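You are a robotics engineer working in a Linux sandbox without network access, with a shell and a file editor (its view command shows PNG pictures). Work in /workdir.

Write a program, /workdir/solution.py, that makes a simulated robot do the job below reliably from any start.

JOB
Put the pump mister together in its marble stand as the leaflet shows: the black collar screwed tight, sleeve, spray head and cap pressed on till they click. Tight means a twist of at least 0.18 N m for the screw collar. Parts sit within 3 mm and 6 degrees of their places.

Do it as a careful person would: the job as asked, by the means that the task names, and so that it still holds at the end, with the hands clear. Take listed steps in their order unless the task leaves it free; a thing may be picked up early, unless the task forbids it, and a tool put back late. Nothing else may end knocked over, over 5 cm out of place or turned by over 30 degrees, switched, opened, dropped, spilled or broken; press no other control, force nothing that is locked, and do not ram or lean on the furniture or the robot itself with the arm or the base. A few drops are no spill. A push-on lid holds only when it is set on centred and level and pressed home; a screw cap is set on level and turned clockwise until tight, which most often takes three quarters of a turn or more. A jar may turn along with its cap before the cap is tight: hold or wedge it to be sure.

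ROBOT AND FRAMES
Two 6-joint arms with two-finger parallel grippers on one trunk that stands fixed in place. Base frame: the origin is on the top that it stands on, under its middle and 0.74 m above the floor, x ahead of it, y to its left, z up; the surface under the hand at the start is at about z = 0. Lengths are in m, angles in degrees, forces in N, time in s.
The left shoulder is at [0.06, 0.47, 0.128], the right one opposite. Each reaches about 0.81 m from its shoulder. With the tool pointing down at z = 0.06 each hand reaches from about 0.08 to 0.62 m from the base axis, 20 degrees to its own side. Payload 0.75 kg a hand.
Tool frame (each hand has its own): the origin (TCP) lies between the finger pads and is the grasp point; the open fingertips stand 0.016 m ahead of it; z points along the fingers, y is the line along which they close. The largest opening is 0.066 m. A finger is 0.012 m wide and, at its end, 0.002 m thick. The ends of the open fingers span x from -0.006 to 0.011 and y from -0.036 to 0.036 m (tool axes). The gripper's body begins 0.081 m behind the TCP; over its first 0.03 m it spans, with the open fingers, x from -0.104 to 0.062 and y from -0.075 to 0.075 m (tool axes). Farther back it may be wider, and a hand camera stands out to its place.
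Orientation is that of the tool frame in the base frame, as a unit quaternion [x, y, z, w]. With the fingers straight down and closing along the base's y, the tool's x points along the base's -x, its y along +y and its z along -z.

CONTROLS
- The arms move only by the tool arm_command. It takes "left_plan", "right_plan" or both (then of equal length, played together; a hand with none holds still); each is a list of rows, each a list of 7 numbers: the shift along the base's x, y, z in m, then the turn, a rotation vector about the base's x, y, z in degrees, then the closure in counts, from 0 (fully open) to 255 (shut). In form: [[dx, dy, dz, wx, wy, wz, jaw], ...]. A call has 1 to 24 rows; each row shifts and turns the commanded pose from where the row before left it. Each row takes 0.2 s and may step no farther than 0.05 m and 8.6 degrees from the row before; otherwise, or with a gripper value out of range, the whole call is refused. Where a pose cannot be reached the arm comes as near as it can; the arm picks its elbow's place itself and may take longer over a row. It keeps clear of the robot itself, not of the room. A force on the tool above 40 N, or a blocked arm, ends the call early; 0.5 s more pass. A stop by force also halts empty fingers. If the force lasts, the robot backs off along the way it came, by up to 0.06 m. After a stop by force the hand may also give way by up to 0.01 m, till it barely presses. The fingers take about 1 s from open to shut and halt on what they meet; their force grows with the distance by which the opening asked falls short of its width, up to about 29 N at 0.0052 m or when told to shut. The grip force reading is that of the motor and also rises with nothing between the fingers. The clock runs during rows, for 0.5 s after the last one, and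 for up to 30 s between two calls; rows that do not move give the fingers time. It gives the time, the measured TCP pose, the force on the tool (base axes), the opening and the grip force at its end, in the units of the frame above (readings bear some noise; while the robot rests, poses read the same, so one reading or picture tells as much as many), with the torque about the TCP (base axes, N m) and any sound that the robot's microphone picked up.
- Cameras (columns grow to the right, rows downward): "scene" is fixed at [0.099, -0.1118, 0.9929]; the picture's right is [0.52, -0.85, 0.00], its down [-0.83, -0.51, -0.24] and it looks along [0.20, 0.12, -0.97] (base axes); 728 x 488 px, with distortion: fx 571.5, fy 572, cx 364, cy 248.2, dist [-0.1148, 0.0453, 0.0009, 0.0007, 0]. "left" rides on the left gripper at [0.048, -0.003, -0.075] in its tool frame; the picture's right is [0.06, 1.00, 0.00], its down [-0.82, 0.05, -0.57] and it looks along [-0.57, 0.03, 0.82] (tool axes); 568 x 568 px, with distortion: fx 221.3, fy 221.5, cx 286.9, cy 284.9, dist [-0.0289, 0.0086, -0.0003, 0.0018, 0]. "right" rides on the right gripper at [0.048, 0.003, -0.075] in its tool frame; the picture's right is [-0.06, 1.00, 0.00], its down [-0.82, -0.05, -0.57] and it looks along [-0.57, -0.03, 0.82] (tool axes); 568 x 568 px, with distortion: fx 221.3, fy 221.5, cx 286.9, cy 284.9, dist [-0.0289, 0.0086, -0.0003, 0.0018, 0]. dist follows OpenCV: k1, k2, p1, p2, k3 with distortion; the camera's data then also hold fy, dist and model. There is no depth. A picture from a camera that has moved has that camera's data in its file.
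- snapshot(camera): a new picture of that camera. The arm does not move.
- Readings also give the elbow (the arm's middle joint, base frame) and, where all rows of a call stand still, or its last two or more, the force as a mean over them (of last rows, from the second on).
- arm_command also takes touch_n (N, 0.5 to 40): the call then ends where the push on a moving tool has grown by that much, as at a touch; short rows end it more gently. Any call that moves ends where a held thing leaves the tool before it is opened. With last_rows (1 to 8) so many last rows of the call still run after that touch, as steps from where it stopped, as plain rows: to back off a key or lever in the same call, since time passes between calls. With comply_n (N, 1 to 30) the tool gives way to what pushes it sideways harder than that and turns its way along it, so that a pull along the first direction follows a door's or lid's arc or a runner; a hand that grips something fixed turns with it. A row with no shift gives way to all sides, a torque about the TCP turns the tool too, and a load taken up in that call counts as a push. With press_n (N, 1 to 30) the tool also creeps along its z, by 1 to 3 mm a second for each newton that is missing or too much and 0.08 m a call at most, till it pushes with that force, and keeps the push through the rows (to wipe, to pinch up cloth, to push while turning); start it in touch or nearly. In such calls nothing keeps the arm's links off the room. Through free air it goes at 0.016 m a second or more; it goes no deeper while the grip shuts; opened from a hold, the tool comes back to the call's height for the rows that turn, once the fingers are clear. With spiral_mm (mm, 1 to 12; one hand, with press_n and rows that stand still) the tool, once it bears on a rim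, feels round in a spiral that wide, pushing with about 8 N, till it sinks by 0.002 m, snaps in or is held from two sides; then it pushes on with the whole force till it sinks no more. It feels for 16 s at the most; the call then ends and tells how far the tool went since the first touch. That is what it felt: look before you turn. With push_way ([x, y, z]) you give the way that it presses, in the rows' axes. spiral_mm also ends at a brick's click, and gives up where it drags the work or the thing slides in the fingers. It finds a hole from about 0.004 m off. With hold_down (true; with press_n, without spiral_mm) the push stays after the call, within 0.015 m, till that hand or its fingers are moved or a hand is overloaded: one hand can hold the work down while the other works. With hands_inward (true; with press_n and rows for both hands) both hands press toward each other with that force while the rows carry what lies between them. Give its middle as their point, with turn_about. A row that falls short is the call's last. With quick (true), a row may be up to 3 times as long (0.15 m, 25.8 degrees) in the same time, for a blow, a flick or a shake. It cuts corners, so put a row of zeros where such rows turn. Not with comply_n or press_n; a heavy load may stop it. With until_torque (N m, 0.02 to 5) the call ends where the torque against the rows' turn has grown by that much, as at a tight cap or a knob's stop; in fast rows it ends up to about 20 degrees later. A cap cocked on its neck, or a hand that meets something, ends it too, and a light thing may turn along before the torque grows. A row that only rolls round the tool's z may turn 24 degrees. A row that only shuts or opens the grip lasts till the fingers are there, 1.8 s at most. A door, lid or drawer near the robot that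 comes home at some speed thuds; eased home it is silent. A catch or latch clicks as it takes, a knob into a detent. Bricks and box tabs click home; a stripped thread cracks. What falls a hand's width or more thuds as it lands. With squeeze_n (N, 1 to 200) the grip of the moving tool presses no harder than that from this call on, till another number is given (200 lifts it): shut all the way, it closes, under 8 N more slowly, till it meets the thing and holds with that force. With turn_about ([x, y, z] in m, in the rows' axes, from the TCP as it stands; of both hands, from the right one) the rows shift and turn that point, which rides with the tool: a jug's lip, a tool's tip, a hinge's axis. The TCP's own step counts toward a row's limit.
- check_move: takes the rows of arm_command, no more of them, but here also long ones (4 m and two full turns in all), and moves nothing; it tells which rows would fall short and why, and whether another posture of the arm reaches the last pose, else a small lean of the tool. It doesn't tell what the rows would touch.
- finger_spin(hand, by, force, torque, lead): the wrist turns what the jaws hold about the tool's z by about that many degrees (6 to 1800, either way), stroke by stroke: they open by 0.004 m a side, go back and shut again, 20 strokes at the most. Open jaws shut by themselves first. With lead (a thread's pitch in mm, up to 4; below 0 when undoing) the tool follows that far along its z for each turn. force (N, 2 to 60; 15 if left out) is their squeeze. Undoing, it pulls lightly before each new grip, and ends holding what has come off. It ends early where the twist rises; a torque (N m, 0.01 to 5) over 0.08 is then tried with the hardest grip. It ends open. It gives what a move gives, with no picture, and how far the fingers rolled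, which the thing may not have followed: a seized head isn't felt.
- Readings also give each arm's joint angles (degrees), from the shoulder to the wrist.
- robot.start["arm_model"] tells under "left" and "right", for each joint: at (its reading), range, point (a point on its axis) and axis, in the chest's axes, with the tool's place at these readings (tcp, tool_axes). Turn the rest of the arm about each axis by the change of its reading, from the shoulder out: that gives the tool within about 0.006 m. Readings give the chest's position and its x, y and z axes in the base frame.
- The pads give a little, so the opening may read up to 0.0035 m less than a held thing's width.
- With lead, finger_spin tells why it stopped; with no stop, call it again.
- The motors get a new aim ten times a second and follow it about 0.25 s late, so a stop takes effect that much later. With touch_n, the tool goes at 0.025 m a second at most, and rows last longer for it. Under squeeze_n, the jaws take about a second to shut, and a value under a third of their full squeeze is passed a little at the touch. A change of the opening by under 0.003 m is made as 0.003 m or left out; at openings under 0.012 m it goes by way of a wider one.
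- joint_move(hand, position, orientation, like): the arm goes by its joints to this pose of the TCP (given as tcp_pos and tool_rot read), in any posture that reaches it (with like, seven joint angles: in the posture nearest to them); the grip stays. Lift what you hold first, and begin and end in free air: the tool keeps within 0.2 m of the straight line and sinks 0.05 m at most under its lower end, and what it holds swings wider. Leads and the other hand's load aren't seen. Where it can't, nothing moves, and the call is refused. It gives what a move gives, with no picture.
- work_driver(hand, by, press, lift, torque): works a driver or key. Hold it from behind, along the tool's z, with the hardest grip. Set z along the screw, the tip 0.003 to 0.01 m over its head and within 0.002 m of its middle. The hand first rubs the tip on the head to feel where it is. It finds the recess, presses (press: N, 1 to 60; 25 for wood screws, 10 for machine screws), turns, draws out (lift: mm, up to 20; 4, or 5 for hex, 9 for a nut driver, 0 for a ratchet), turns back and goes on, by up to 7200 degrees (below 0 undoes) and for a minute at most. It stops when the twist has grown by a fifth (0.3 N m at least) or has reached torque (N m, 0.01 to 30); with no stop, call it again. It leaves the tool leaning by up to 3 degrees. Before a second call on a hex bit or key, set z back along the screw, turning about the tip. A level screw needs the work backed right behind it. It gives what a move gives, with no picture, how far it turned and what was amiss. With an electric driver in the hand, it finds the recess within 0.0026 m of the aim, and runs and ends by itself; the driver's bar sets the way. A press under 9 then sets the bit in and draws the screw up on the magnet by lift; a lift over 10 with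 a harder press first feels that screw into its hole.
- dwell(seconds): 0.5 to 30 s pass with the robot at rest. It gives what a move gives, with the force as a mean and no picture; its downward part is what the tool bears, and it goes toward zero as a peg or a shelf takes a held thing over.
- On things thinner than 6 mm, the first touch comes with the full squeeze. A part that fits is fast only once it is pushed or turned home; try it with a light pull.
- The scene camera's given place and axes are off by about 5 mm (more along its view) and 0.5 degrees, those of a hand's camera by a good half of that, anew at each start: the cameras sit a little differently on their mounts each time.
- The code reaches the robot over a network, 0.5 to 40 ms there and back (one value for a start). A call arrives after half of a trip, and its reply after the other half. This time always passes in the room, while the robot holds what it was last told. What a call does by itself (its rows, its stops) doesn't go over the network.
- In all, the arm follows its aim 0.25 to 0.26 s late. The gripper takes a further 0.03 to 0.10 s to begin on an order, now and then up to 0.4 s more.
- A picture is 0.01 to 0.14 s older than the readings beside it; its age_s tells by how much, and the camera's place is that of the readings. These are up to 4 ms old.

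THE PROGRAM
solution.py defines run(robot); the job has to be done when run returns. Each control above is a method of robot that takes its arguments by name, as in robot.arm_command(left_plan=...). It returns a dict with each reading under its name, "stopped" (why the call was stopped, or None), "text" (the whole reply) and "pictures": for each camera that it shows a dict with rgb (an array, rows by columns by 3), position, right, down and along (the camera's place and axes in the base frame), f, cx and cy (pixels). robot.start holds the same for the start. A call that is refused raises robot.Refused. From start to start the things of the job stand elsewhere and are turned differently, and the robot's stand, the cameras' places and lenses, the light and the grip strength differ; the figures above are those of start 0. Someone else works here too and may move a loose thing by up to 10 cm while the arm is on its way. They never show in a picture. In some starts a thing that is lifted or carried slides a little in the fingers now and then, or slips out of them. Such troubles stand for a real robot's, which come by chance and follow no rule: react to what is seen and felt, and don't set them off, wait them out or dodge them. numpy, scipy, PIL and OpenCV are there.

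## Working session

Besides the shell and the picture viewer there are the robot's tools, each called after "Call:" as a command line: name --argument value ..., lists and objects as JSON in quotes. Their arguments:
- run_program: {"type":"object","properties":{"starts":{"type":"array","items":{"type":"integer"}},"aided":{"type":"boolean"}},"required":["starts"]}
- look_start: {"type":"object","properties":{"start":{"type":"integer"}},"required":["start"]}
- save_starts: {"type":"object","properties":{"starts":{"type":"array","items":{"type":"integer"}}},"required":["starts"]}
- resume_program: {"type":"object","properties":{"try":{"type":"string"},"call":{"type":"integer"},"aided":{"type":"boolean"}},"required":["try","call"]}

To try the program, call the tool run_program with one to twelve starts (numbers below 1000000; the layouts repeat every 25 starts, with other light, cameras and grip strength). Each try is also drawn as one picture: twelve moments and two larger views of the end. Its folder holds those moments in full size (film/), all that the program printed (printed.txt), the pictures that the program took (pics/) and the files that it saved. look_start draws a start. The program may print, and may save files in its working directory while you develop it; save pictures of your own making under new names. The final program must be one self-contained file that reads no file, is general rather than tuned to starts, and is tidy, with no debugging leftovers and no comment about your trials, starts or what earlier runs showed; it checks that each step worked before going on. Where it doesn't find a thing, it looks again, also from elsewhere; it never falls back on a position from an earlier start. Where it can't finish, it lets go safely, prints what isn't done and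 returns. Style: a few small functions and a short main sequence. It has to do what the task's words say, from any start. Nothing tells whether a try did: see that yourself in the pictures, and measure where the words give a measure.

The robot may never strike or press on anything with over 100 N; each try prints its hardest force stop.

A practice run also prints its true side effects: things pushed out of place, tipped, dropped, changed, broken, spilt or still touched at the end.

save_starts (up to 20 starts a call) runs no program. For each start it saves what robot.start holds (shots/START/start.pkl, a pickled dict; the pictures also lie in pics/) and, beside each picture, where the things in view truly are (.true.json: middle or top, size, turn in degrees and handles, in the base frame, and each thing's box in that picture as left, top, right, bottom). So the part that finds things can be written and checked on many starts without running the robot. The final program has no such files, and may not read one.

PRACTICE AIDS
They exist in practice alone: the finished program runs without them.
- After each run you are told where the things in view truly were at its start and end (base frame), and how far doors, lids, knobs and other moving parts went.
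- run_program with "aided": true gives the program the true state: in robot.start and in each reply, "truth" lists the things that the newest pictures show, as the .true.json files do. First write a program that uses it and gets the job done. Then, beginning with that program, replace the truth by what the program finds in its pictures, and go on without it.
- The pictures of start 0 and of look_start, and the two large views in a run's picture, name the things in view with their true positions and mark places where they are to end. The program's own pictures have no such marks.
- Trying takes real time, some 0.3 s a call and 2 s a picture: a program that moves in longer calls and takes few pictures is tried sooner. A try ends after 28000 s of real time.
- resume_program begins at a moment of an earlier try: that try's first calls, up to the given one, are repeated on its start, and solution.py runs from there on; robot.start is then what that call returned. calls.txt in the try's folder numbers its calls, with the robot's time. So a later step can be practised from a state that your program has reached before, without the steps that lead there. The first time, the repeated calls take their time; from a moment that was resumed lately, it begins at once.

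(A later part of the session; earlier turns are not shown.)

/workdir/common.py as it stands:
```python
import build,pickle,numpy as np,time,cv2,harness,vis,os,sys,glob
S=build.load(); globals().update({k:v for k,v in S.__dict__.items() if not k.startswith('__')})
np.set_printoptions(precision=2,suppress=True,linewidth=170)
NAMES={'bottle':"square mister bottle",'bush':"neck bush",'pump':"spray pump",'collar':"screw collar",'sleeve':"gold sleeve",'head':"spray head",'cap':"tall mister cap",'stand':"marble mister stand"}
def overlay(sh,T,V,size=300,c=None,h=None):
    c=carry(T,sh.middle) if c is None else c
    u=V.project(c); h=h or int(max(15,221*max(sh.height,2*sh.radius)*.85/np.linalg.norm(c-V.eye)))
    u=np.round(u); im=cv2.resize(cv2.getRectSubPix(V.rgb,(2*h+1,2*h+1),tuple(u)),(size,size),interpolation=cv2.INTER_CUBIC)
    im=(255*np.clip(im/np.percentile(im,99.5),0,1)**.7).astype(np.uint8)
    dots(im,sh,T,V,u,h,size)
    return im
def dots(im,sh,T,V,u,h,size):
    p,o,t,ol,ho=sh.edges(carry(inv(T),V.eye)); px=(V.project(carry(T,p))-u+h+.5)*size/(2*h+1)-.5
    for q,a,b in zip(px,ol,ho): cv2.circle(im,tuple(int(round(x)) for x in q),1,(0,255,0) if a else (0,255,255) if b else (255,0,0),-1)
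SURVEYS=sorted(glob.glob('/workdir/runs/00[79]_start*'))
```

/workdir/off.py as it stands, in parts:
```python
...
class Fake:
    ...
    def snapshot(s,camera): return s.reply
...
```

View /workdir/v/a.png

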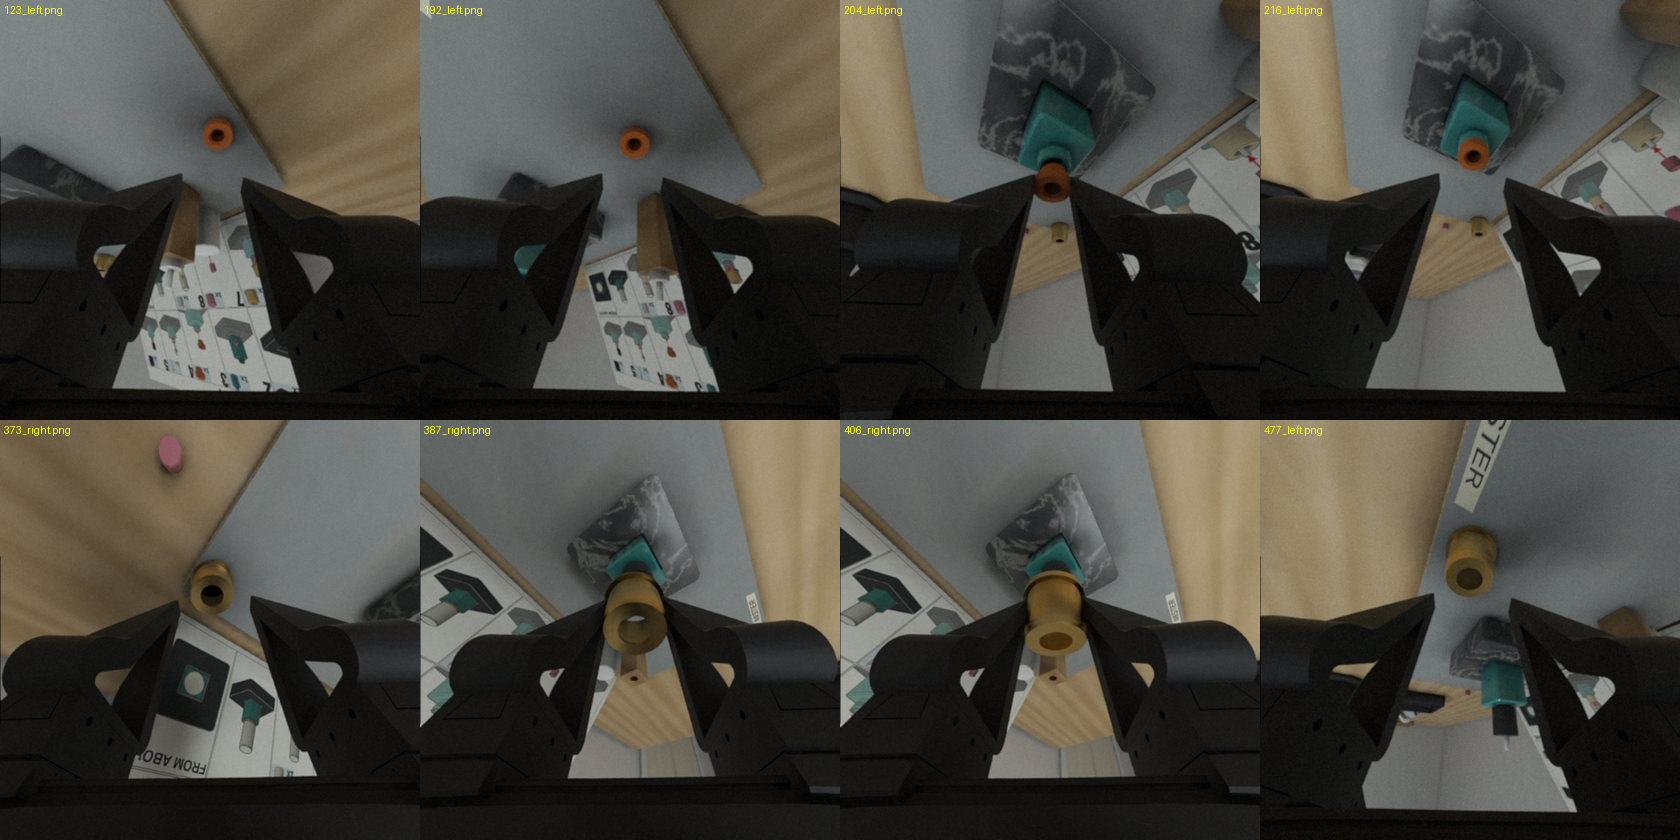

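```bash
cd /workdir; cat stub.py; cat tracer.py | head -120; cp stub.py solution.py
```

```text
import sys; sys.path.insert(0,'/workdir')
import tracer
def run(robot): tracer.go(robot)
"""dev tracing of the built solution"""
from common import *
import functools
CELL=[None]
def n(): c=CELL[0]; return len(c.robot.log)-1+getattr(c,'off',0)
def truth(part):
    t=CELL[0].robot.truth.get(NAMES[part.name.split()[-1]]); 
    return '' if not t else f"| T {[round(x*1000) for x in t['centre']]} foot {round(t['foot_top_z'][0]*1000)} tilt {t['tilt']}"
def state(arm):
    c=CELL[0]; p=arm.load
    if not p: return f'F {arm.push} gap {arm.gap*1000:.1f}'
    return f'{p.name} off {(p.pose-place_of(c,p))[:3,3]/MM} lean {p.pose[:2,2]/DEG} F {arm.push} gap {arm.gap*1000:.1f}'+(' CLICK' if arm.clicked else '')
def save(cell,tag):
    for a in cell.arms: a.reply={k:v for k,v in a.reply.items() if k!='pictures'}
    cell.at=n(); pickle.dump(cell,open(f'ck_{cell.at}.pkl','wb'))
def restore(robot,path):
    cell=pickle.load(open(path,'rb')); cell.robot=robot; cell.off=cell.at
    cell.left.error, cell.right.error = cell.error[:18], cell.error[18:36]
    for a in cell.arms: a.robot=robot
    for t,new in zip(cell.parts,make_parts()):
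        for k,v in vars(new).items():
            if k not in('pose','done','fast','failed') or not hasattr(t,k): setattr(t,k,v)
    cell.stand.shape=STAND; cell.holder.shape=HOLDER; cell.cap=cell.parts[6]
    CELL[0]=cell; return cell
def hook(name,after=None,before=None,owner=None):
    owner=owner or S; f=getattr(owner,name)
    @functools.wraps(f)
    def g(*a,**k):
        b=before(*a,**k) if before else None
        r=f(*a,**k)
        if after: after(r,b,*a,**k)
        return r
    setattr(owner,name,g)
LAST={}
def shot(tag,part,views,work=()):
    ims=[]
    for v in views:
        c=carry(part.pose,Z*(part.shape.height/2 if part.name!='pump' else .05)); u=np.round(v.project(c)); h=int(221*max(.035,part.shape.radius*2.4,part.shape.height*.55)/norm(c-v.eye))
        im=overlay(part.shape,part.pose,v,400,c,h)
        for t in work: dots(im,t.shape,t.pose,v,u,h,400)
        ims+=[im]
    if hasattr(CELL[0].robot,'_r'): vis.sheet(ims,f'v{n():03d}_{tag}.png',len(ims))
def install():
    hook('__init__',after=lambda r,b,c,robot: CELL.__setitem__(0,c),owner=Cell)
    hook('fit',after=lambda r,b,cell,parts,views,*a: LAST.update(fit=r,views=views,parts=parts))
    hook('choose_pose',after=lambda r,b,*a: (LAST.update(choose=r),LAST.setdefault('passes',[]).append(r[0])))
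    def found(r,b,cell):
        print(n(),'found, tour',cell.tours,'stand',cell.stand.pose[:2,3]/MM,round(heading(cell.stand.pose[:3,0])/DEG,1))
        for p in cell.todo(): print('    ',p.name,None if p.pose is None else (p.centre/MM).round(0),None if p.pose is None else round(np.arccos(p.pose[2,2].clip(-1,1))/DEG),truth(p))
    hook('find_parts',after=found,before=lambda cell: cell.tours and save(cell,''))
    hook('advance',before=lambda cell,part: (save(cell,''),print(n(),'== advance',part.name,'clock',cell.right.reply['clock'])))
    hook('plan_transfer',after=lambda r,b,cell,part: print('    plan',r[0].side,'pitch',round(r[1]/DEG),'goal' if r[2] is None else f'stopover {r[2][:3,3]/MM} up {r[2][2,2]:.0f}'))
    hook('look_again',before=lambda c,p,v: LAST.update(fits=[]),after=lambda r,b,*a: LAST.update(fit=LAST['fits'][0]))
    hook('fit',after=lambda r,b,*a: LAST.setdefault('fits',[]).append(r))
    hook('grasp',before=lambda c,a,p,h: p.centre,after=lambda r,b,c,a,p,h: print(n(),'grasp share %.2f'%LAST['fit'][0],'moved',(p.centre-b)/MM,'hold err',(carry(a.hold,Z*p.grip*MM)-carry(h,Z*p.grip*MM))/MM,'gap',round(a.gap*1000,1),'grip',a.reply[a.side+'_finger_force']))
    def work(r,b,c,a): LAST.update(anchor=LAST['fit'][0],view=r,shift=(c.stand.pose-c.fixture('stand'))[:3,3]/MM)
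    hook('look_at_work',after=work)
    def meas(r,b,c,a,view):
        d=difference(a.load.pose,b); print(n(),'measured %.2f anchor %.2f'%(max(LAST['passes']),LAST.get('anchor',0)),np.array(LAST['passes']),LAST.get('shift'),'d',d[:3]/MM,d[3:]/DEG,state(a),truth(a.load)); shot('m',a.load,[view],c.work())
    hook('measure_hold',before=lambda c,a,v: a.load.pose,after=meas)
    def low(r,b,a,at):
        f=[x[2][a.side+'_ft_force'][2] for x in a.robot.log[b:]]; print(n(),'lowered',state(a),'steps',len(f),'free max',max(f[:-3] or [0]))
    hook('lower',before=lambda a,at: len(a.robot.log),after=low)
    def play(r,b,a,rows,**o):
        if 'spiral_mm' in o: print(n(),'SPIRAL',o['spiral_mm'],state(a),a.reply['stopped'] and a.reply['stopped'][30:90],[v for k,v in a.reply.items() if 'went' in k])
        if 'until_torque' in o: LAST['turned']=LAST.get('turned',0)+(a.q[5]-b)/DEG
        if a.reply.get('heard') not in(None,'snap'): print(n(),'HEARD',a.reply['heard'])
    hook('play',before=lambda a,*r,**o: a.q[5],after=play,owner=Arm)
    hook('press_home',after=lambda r,b,a: print(n(),'pressed',state(a)))
    hook('screw_tight',after=lambda r,b,a: print(n(),'tight',a.twist,'turned',round(LAST.pop('turned',0)),state(a)))
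    def seen(r,b,c,p,views):
        at=LAST['choose'][2]; print(n(),'seen',p.name,r,'%.2f'%LAST['choose'][0],'anchor %.2f'%LAST.get('anchor',0),(at-place_of(c,p))[:3,3]/MM,truth(p))
        P=p.pose; p.pose=at; shot('s',p,views,c.work()[:-1]); p.pose=P
    hook('check_seat',after=seen)
    def premeas(c,a,view):
        LAST['passes']=[]
        if not hasattr(c.robot,'_r'): return
        for x in c.arms: x.reply={k:v for k,v in x.reply.items() if k!='pictures'}
        c.at=n(); pickle.dump((c,a.side),open(f'ms_{n()}.pkl','wb'))
    hook('measure_hold',before=premeas)
    hook('set_down',before=lambda c,a,at: a.load,after=lambda r,b,c,a,at: print(n(),'set down',b.centre/MM))
    def tr(self,*a):
        Exception.__init__(self,*a); print(n(),'TROUBLE',a[0],'| last fit %.2f choose %.2f'%(LAST.get('fit',[0])[0],LAST.get('choose',[0])[0]))
        try: shot('t',LAST['parts'][-1],LAST['views'])
        except Exception: pass
    Trouble.__init__=tr
def go(robot,ck=None):
    install()
    def main(robot):
        if ck is None: return S.run(robot)
        cell=restore(robot,ck); all(S.finish(cell,p) for p in cell.todo()); S.clear_hands(cell); print('Not done',[p.name for p in cell.todo()])
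    harness.wrap(robot,main)
def drops(seed,chance=0.4):
    """practice only: let a carried part fall, to exercise the recovery"""
    rng=np.random.default_rng(seed); todo={p.name for p in make_parts() if rng.random()<chance}; print('will drop',todo)
    f=S.travel
    def travel(cell,arm,goal):
        if arm.load and arm.load.name in todo:
            todo.discard(arm.load.name); play=arm.play
            def cut(rows,**o):
                del arm.play
                k=int(rng.uniform(0,1)**2*len(rows)); part=arm.load
                if k: play(rows[:k])
                print(n(),'HEARD (practice drop)',part.name,'from',part.centre/MM)
                arm.load=None; arm.grip(arm.gap+.012); arm.jaw=255; arm.load=part
                arm.command=arm.q+arm.sag(arm.q); return play(arm.rest(3))
            arm.play=cut
        return f(cell,arm,goal)
    S.travel=travel
def go_drop(robot):
    install()
    def main(robot):
        drops(int(abs(robot.start['left_tcp_pos'][0]*1e4)+robot.start['pictures']['scene']['rgb'].sum())); S.run(robot)
    harness.wrap(robot,main)
```

Call:
run_program --starts '[123]' --aided true

```text
start 123: the program ran to its end; ended at 654 s after 408 calls; force stops 0; side effects: none; picture: runs/041_start123/film.png
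truly, at the start (base frame, m): square mister bottle middle [0.198, 0.219, 0.022], turned -154.0 degrees; neck bush middle [0.387, 0.15, 0.02], turned -150.0 degrees; spray pump middle [0.425, 0.065, 0.07], turned 90.0 degrees; screw collar middle [0.328, -0.333, 0.015], turned 9.0 degrees; gold sleeve middle [0.468, -0.269, 0.03], turned -78.0 degrees; spray head middle [0.414, -0.342, 0.008], turned 30.0 degrees; tall mister cap middle [0.481, 0.055, 0.041], turned 90.0 degrees; marble mister stand middle [0.34, -0.06, 0.03], turned -90.0 degrees; mister work board middle [0.35, -0.06, 0.049], turned -90.0 degrees; mister leaflet middle [0.615, -0.073, 0.133], turned -90.0 degrees
truly, at the end (base frame, m): square mister bottle middle [0.34, -0.06, 0.069], turned 0.0 degrees; gold sleeve middle [0.34, -0.06, 0.115], turned -55.0 degrees; tall mister cap middle [0.34, -0.06, 0.13], turned 56.0 degrees; black sock tray middle [0.286, -0.525, 0.018], turned -90.0 degrees; marble mister stand middle [0.34, -0.06, 0.03], turned -90.0 degrees; mister work board middle [0.35, -0.06, 0.049], turned -90.0 degrees
```

```bash
cd /workdir; cp old/solution_040.py solution.py; ls runs | tail -3
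```

```text
040_start122
040_start123
041_start123
```

```bash
cd /workdir; cat runs/041_start123/dev.txt | cut -c1-230
```

```text
36 seen bottle False 0.15 anchor 0.00 [-0.08  0.27  0.18] | T [198, 219, 22] foot 0 tilt 90
36 found, tour 1 stand [338.1  -60.58] -0.0
     bottle [200. 214.  22.] 90 | T [198, 219, 22] foot 0 tilt 90
     neck bush [386. 149.  22.] 0 | T [387, 150, 20] foot 12 tilt 0
     pump [424.  64.  92.] 0 | T [425, 65, 70] foot 18 tilt 0
     collar [ 325. -333.   14.] 90 | T [328, -333, 15] foot -5 tilt 90
     sleeve [ 466. -270.   29.] 0 | T [468, -269, 30] foot 12 tilt 0
     spray head [ 412. -343.    8.] 0 | T [414, -342, 8] foot 0 tilt 0
     cap [480.  54.  40.] 0 | T [481, 55, 41] foot 12 tilt 0
36 == advance bottle clock 29.3
    plan left pitch -90 stopover [260.63  86.68  33.9 ] up 0
47 grasp share 0.61 moved [ 0.3  -0.76  0.05] hold err [0.22 0.   0.64] gap 43.0 grip 32.6
55 measured 0.68 anchor 0.00 [0.68] None d [-0.62  0.39  1.48] [-0.07 -0.    0.1 ] bottle off [-77.88 148.33  46.15] lean [-40.32 -40.71] F 3.7 gap 43.0 | T [231, 56, 70] foot 48 tilt 90
66 set down [232.99  59.13  33.9 ]
66 == advance bottle clock 73.9
    plan left pitch 45 goal
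78 grasp share 0.74 moved [-0.63 -0.17 -0.02] hold err [-0.24 -0.   -0.46] gap 43.0 grip 33.5
85 measured 0.65 anchor 0.78 [0.65 0.64] [ 0.23 -1.52  0.2 ] d [-0.68 -0.09 -0.1 ] [ 0.37 -0.09 -0.04] bottle off [-1.45  1.62 31.86] lean [ 0.04 -0.45] F 1.9 gap 43.0 | T [339, -59, 99] foot 55 tilt 0
89 lowered bottle off [ 0.25 -1.38 22.3 ] lean [0.33 0.43] F 9.1 gap 43.0 steps 4 free max 2.4
90 SPIRAL 3 bottle off [-0.43 -1.39  2.06] lean [-0.2   2.82] F -0.2 gap 43.0 it sank and bears again, or is held from two sides; the comm [[-0.0012, 0.0021, -0.0202]]
94 lowered bottle off [-0.04 -1.8   1.4 ] lean [-0.1  1.1] F 11.3 gap 43.0 steps 4 free max 1.7
98 seen bottle True 0.70 anchor 0.78 [0.41 1.11 1.41] | T [340, -60, 69] foot 25 tilt 0
98 == advance neck bush clock 117.5
    plan left pitch 20 goal
110 grasp share 0.90 moved [ 0.75 -1.    0.01] hold err [-0.01 -0.    0.78] gap 20.9 grip 33.0
119 measured 0.65 anchor 0.47 [0.65 0.57] [ 0.1  -0.53  0.44] d [-0.23  0.14  0.65] [0.34 0.19 0.02] neck bush off [-2.15 -0.14 18.61] lean [ 0.4  -0.21] F 2.1 gap 20.9 | T [338, -60, 130] foot 122 tilt 0
132 lowered neck bush off [ 0.65 -0.8   0.76] lean [-0.44  0.94] F 11.4 gap 20.9 steps 13 free max 6.3
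136 seen neck bush True 0.87 anchor 0.63 [0.35 0.12 0.63] | T [340, -60, 111] foot 103 tilt 0
136 == advance pump clock 176.7
    plan left pitch 30 goal
147 grasp share 0.76 moved [ 0.42 -0.47  0.02] hold err [-0.12  0.   -1.15] gap 4.6 grip 33.0
153 measured 0.38 anchor 0.68 [0.38 0.37 0.  ] [ 0.54 -1.04  0.04] d [ 0.21 -2.23  0.08] [-0.77 -0.59 -0.2 ] pump off [ 2.25 -1.18 89.66] lean [-1.06  0.75] F 4.9 gap 4.6 | T [342, -60, 180] foot 128 tilt 1
187 lowered pump off [ 0.65 -1.45  0.21] lean [-0.25  0.84] F 8.2 gap 4.6 steps 34 free max 7.1
191 seen pump True 0.69 anchor 0.56 [0.26 0.76 0.25] | T [341, -60, 91] foot 39 tilt 0
191 == advance collar clock 228.0
    plan right pitch 53 stopover [ 332.9  -200.54   12.  ] up 1
213 grasp share 0.53 moved [1.64 2.14 0.01] hold err [-2.96  0.    1.77] gap 27.6 grip 33.3
222 measured 0.92 anchor 0.56 [0.92] [ 0.65 -0.98  0.19] d [ 0.99 -0.57 -1.52] [-0.32 -2.7   0.1 ] collar off [  -3.26 -138.62  -77.07] lean [-3.39  0.1 ] F 1.9 gap 27.6 | T [338, -200, 38] foot 23 tilt 1
230 set down [ 332.55 -200.46   27.  ]
230 == advance collar clock 363.5
    plan right pitch 0 goal
241 grasp share 0.89 moved [ 0.45 -0.46  0.  ] hold err [ 0.41 -0.   -0.04] gap 27.4 grip 32.7
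246 measured 0.75 anchor 0.65 [0.75] [ 0.03 -0.7   0.22] d [ 0.48 -0.88 -0.25] [-0.5   0.27  0.01] collar off [ 1.04  0.18 50.38] lean [0.53 0.56] F 3.1 gap 27.4 | T [342, -60, 165] foot 150 tilt 0
260 lowered collar off [0.55 0.88 7.28] lean [-0.32 -0.52] F 9.3 gap 27.4 steps 14 free max 3.6
280 tight 0.36 turned 1086 collar off [-1.72  2.16 -3.68] lean [ 0.25 -0.63] F 2.3 gap 27.4
284 seen collar True 0.72 anchor 0.59 [ 0.02 -0.01 -1.35] | T [340, -60, 114] foot 100 tilt 0
284 == advance sleeve clock 480.5
    plan right pitch 0 goal
295 grasp share 0.70 moved [-0.02  0.39  0.01] hold err [-1.34 -0.    0.05] gap 33.1 grip 32.9
301 measured 0.62 anchor 0.67 [0.62 0.62] [-0.35 -0.29  0.05] d [ 0.63 -0.72  0.47] [-0.01 -0.06  0.  ] sleeve off [ 2.41 -0.56 55.36] lean [-0.09 -0.03] F 3.0 gap 33.1 | T [342, -61, 169] foot 152 tilt 0
321 lowered sleeve off [1.05 1.41 1.22] lean [-0.6 -0.8] F 15.3 gap 33.1 steps 20 free max 3.0
327 pressed sleeve off [ 1.37  1.56 -2.76] lean [-0.91 -1.2 ] F 22.7 gap 33.1 CLICK
331 seen sleeve True 0.67 anchor 0.57 [0.16 0.04 0.09] | T [340, -60, 115] foot 97 tilt 0
331 == advance spray head clock 540.8
    plan right pitch 0 goal
342 grasp share 0.70 moved [-0.02  0.91  0.  ] hold err [0.37 0.   0.46] gap 13.8 grip 33.3
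347 measured 0.71 anchor 0.61 [0.71] [-0.12 -0.26  0.19] d [ 0.29 -0.55  0.06] [ 0.25 -0.14  0.01] spray head off [ 0.75 -1.84 14.09] lean [0.29 0.34] F 3.5 gap 13.8 | T [341, -62, 156] foot 148 tilt 1
357 lowered spray head off [ 0.5   0.83 -0.29] lean [-0.5  -0.85] F 21.6 gap 13.8 CLICK steps 10 free max 12.8
357 pressed spray head off [ 0.5   0.83 -0.29] lean [-0.5  -0.85] F 21.6 gap 13.8 CLICK
361 seen spray head True 0.75 anchor 0.61 [-0.18 -0.03  0.94] | T [341, -60, 142] foot 134 tilt 0
361 == advance cap clock 581.7
    plan left pitch -20 goal
373 grasp share 0.87 moved [-0.97  0.41  0.  ] hold err [ 1.34  0.   -1.57] gap 38.6 grip 32.9
377 measured 0.82 anchor 0.73 [0.82] [ 0.01  0.21 -0.01] d [-0.76  0.34 -0.48] [ 0.37  0.42 -0.02] cap off [ 1.1  -0.24 56.51] lean [ 0.62 -1.11] F 5.1 gap 38.6 | T [342, -61, 186] foot 158 tilt 1
399 lowered cap off [-0.1  -0.97  0.52] lean [-0.38  0.28] F 11.4 gap 38.6 steps 22 free max 4.5
401 pressed cap off [ 0.53 -0.98 -0.36] lean [-0.59  0.43] F 12.8 gap 38.6 CLICK
405 seen cap True 0.67 anchor 0.62 [-0.18  0.48  0.97] | T [340, -60, 130] foot 101 tilt 0
Not done: nothing
calls 409 real 726
```

```bash
cd /workdir; cat > peek.py <<'EOF'
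def run(robot):
    s=robot.start
    for k,v in s.items():
        if k not in('pictures','arm_model','text','truth'): print(k,v)
    print(s['text'][:900])
    for side in ('left','right'):
        r=robot.snapshot(camera=side)
        for t in r.get('truth',[]): print(side,{k:t[k] for k in t if k in('name','centre','foot_top_z','tilt')})
EOF
cp peek.py solution.py
```

```text
(no output)
```

Call:
resume_program --try "040_start123" --call 107 --aided true

```text
start 123: the program ran to its end; ended at 192 s after 2 calls; force stops 0; side effects: none; picture: runs/042_start123/film.png
truly, at the start (base frame, m): square mister bottle middle [0.198, 0.219, 0.022], turned -154.0 degrees; neck bush middle [0.387, 0.15, 0.02], turned -150.0 degrees; spray pump middle [0.425, 0.065, 0.07], turned 90.0 degrees; screw collar middle [0.328, -0.333, 0.015], turned 9.0 degrees; gold sleeve middle [0.468, -0.269, 0.03], turned -78.0 degrees; spray head middle [0.414, -0.342, 0.008], turned 30.0 degrees; tall mister cap middle [0.481, 0.055, 0.041], turned 90.0 degrees; marble mister stand middle [0.34, -0.06, 0.03], turned -90.0 degrees; mister work board middle [0.35, -0.06, 0.049], turned -90.0 degrees; mister leaflet middle [0.615, -0.073, 0.133], turned -90.0 degrees
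truly, at the end (base frame, m): square mister bottle middle [0.341, -0.061, 0.069], turned 0.0 degrees; neck bush middle [0.345, 0.113, 0.02], turned -142.0 degrees; spray pump middle [0.425, 0.065, 0.07], turned 90.0 degrees; screw collar middle [0.328, -0.333, 0.015], turned 9.0 degrees; gold sleeve middle [0.468, -0.269, 0.03], turned -78.0 degrees; spray head middle [0.414, -0.342, 0.008], turned 30.0 degrees; tall mister cap middle [0.481, 0.055, 0.041], turned 90.0 degrees; mister work board middle [0.35, -0.06, 0.049], turned -90.0 degrees; marble mister stand middle [0.34, -0.06, 0.03], turned -90.0 degrees; mister leaflet middle [0.615, -0.073, 0.133], turned -90.0 degrees; black sock tray middle [0.285, -0.525, 0.018], turned -90.0 degrees
57]
left joints allow a turn about the tool's z of: [180.0, -170.0]
chest position: [-0.0002, 0.0002, 0.128]
chest axes: [[1.0, 0.0, 0.0], [0.0, 1.0, 0.0], [0.0, 0.0, 1.0]]
left {'name': 'square mister bottle', 'centre': [0.341, -0.061, 0.069], 'tilt': 0, 'foot_top_z': [0.025, 0.112]}
left {'name': 'neck bush', 'centre': [0.345, 0.113, 0.02], 'tilt': 0, 'foot_top_z': [0.012, 0.028]}
left {'name': 'spray pump', 'centre': [0.425, 0.065, 0.07], 'tilt': 0, 'foot_top_z': [0.018, 0.122]}
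left {'name': 'screw collar', 'centre': [0.328, -0.333, 0.015], 'tilt': 90, 'foot_top_z': [-0.005, 0.034]}
left {'name': 'gold sleeve', 'centre': [0.468, -0.269, 0.03], 'tilt': 0, 'foot_top_z': [0.012, 0.048]}
left {'name': 'spray head', 'centre': [0.414, -0.342, 0.008], 'tilt': 0, 'foot_top_z': [0.0, 0.016]}
left {'name': 'tall mister cap', 'centre': [0.481, 0.055, 0.041], 'tilt': 0, 'foot_top_z': [0.012, 0.069]}
left {'name': 'mister work board', 'centre': [0.35, -0.06, 0.049], 'tilt': 0, 'foot_top_z': [0.0, 0.098]}
left {'name': 'marble mister stand', 'centre': [0.34, -0.06, 0.03], 'tilt': 0, 'foot_top_z': [0.012, 0.048]}
left {'name': 'mister leaflet', 'centre': [0.615, -0.073, 0.133], 'tilt': 0, 'foot_top_z': [0.0, 0.265]}
left {'name': 'black sock tray', 'centre': [0.285, -0.525, 0.018], 'tilt': 0, 'foot_top_z': [0.0, 0.035]}
right {'name': 'square mister bottle', 'centre': [0.341, -0.061, 0.069], 'tilt': 0, 'foot_top_z': [0.025, 0.112]}
right {'name': 'neck bush', 'centre': [0.345, 0.113, 0.02], 'tilt': 0, 'foot_top_z': [0.012, 0.028]}
right {'name': 'spray pump', 'centre': [0.425, 0.065, 0.07], 'tilt': 0, 'foot_top_z': [0.018, 0.122]}
right {'name': 'screw collar', 'centre': [0.328, -0.333, 0.015], 'tilt': 90, 'foot_top_z': [-0.005, 0.034]}
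right {'name': 'gold sleeve', 'centre': [0.468, -0.269, 0.03], 'tilt': 0, 'foot_top_z': [0.012, 0.048]}
right {'name': 'spray head', 'centre': [0.414, -0.342, 0.008], 'tilt': 0, 'foot_top_z': [0.0, 0.016]}
right {'name': 'tall mister cap', 'centre': [0.481, 0.055, 0.041], 'tilt': 0, 'foot_top_z': [0.012, 0.069]}
right {'name': 'mister work board', 'centre': [0.35, -0.06, 0.049], 'tilt': 0, 'foot_top_z': [0.0, 0.098]}
right {'name': 'marble mister stand', 'centre': [0.34, -0.06, 0.03], 'tilt': 0, 'foot_top_z': [0.012, 0.048]}
right {'name': 'mister leaflet', 'centre': [0.615, -0.073, 0.133], 'tilt': 0, 'foot_top_z': [0.0, 0.265]}
right {'name': 'black sock tray', 'centre': [0.285, -0.525, 0.018], 'tilt': 0, 'foot_top_z': [0.0, 0.035]}
```

Call:
resume_program --try "040_start123" --call 353 --aided true

```text
start 123: the program ran to its end; ended at 593 s after 2 calls; force stops 0; side effects: mister sleeve is still touched; picture: runs/043_start123/film.png
truly, at the start (base frame, m): square mister bottle middle [0.198, 0.219, 0.022], turned -154.0 degrees; neck bush middle [0.387, 0.15, 0.02], turned -150.0 degrees; spray pump middle [0.425, 0.065, 0.07], turned 90.0 degrees; screw collar middle [0.328, -0.333, 0.015], turned 9.0 degrees; gold sleeve middle [0.468, -0.269, 0.03], turned -78.0 degrees; spray head middle [0.414, -0.342, 0.008], turned 30.0 degrees; tall mister cap middle [0.481, 0.055, 0.041], turned 90.0 degrees; marble mister stand middle [0.34, -0.06, 0.03], turned -90.0 degrees; mister work board middle [0.35, -0.06, 0.049], turned -90.0 degrees; mister leaflet middle [0.615, -0.073, 0.133], turned -90.0 degrees
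truly, at the end (base frame, m): square mister bottle middle [0.34, -0.061, 0.068], turned 0.0 degrees; screw collar middle [0.341, -0.061, 0.114], turned -139.0 degrees; gold sleeve middle [0.34, -0.059, 0.147], turned -58.0 degrees; spray head middle [0.414, -0.342, 0.008], turned 30.0 degrees; tall mister cap middle [0.481, 0.055, 0.041], turned 90.0 degrees; marble mister stand middle [0.34, -0.06, 0.03], turned -90.0 degrees; mister work board middle [0.35, -0.06, 0.049], turned -90.0 degrees; mister leaflet middle [0.615, -0.073, 0.133], turned -90.0 degrees
force: [5.6, 9.2, 7.2]
right_ft_torque: [-0.31, 0.14, -0.04]
right_finger_gap: 0.0331
right_finger_force: 32.1
right_joint angles: [56.9, 27.7, 0.0, 65.1, -1.1, 83.7, -0.4]
right_elbow: [0.1649, -0.3089, 0.366]
right joints allow a turn about the tool's z of: [170.0, -170.0]
chest position: [-0.0002, 0.0002, 0.128]
chest axes: [[1.0, 0.0, 0.0001], [0.0, 1.0, 0.0], [-0.0001, 0.0, 1.0]]
left {'name': 'square mister bottle', 'centre': [0.34, -0.061, 0.068], 'tilt': 0, 'foot_top_z': [0.025, 0.112]}
left {'name': 'neck bush', 'centre': [0.341, -0.061, 0.111], 'tilt': 0, 'foot_top_z': [0.103, 0.119]}
left {'name': 'spray pump', 'centre': [0.341, -0.061, 0.091], 'tilt': 0, 'foot_top_z': [0.039, 0.143]}
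left {'name': 'screw collar', 'centre': [0.341, -0.061, 0.114], 'tilt': 0, 'foot_top_z': [0.1, 0.129]}
left {'name': 'gold sleeve', 'centre': [0.34, -0.059, 0.147], 'tilt': 0, 'foot_top_z': [0.129, 0.165]}
left {'name': 'spray head', 'centre': [0.414, -0.342, 0.008], 'tilt': 0, 'foot_top_z': [0.0, 0.016]}
left {'name': 'tall mister cap', 'centre': [0.481, 0.055, 0.041], 'tilt': 0, 'foot_top_z': [0.012, 0.069]}
left {'name': 'marble mister stand', 'centre': [0.34, -0.06, 0.03], 'tilt': 0, 'foot_top_z': [0.012, 0.048]}
left {'name': 'mister work board', 'centre': [0.35, -0.06, 0.049], 'tilt': 0, 'foot_top_z': [0.0, 0.098]}
left {'name': 'mister leaflet', 'centre': [0.615, -0.073, 0.133], 'tilt': 0, 'foot_top_z': [0.0, 0.265]}
right {'name': 'square mister bottle', 'centre': [0.34, -0.061, 0.068], 'tilt': 0, 'foot_top_z': [0.025, 0.112]}
right {'name': 'neck bush', 'centre': [0.341, -0.061, 0.111], 'tilt': 0, 'foot_top_z': [0.103, 0.119]}
right {'name': 'spray pump', 'centre': [0.341, -0.061, 0.091], 'tilt': 0, 'foot_top_z': [0.039, 0.143]}
right {'name': 'screw collar', 'centre': [0.341, -0.061, 0.114], 'tilt': 0, 'foot_top_z': [0.1, 0.129]}
right {'name': 'gold sleeve', 'centre': [0.34, -0.059, 0.147], 'tilt': 0, 'foot_top_z': [0.129, 0.165]}
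right {'name': 'spray head', 'centre': [0.414, -0.342, 0.008], 'tilt': 0, 'foot_top_z': [0.0, 0.016]}
right {'name': 'tall mister cap', 'centre': [0.481, 0.055, 0.041], 'tilt': 0, 'foot_top_z': [0.012, 0.069]}
right {'name': 'marble mister stand', 'centre': [0.34, -0.06, 0.03], 'tilt': 0, 'foot_top_z': [0.012, 0.048]}
right {'name': 'mister work board', 'centre': [0.35, -0.06, 0.049], 'tilt': 0, 'foot_top_z': [0.0, 0.098]}
right {'name': 'mister leaflet', 'centre': [0.615, -0.073, 0.133], 'tilt': 0, 'foot_top_z': [0.0, 0.265]}
```

```bash
cd /workdir; cp old/solution_040.py solution.py; ls runs | tail -3
```

```text
041_start123
042_start123
043_start123
```

```bash
cd /workdir; cmp solution.py old/solution_040.py && echo same
```

```text
same
```

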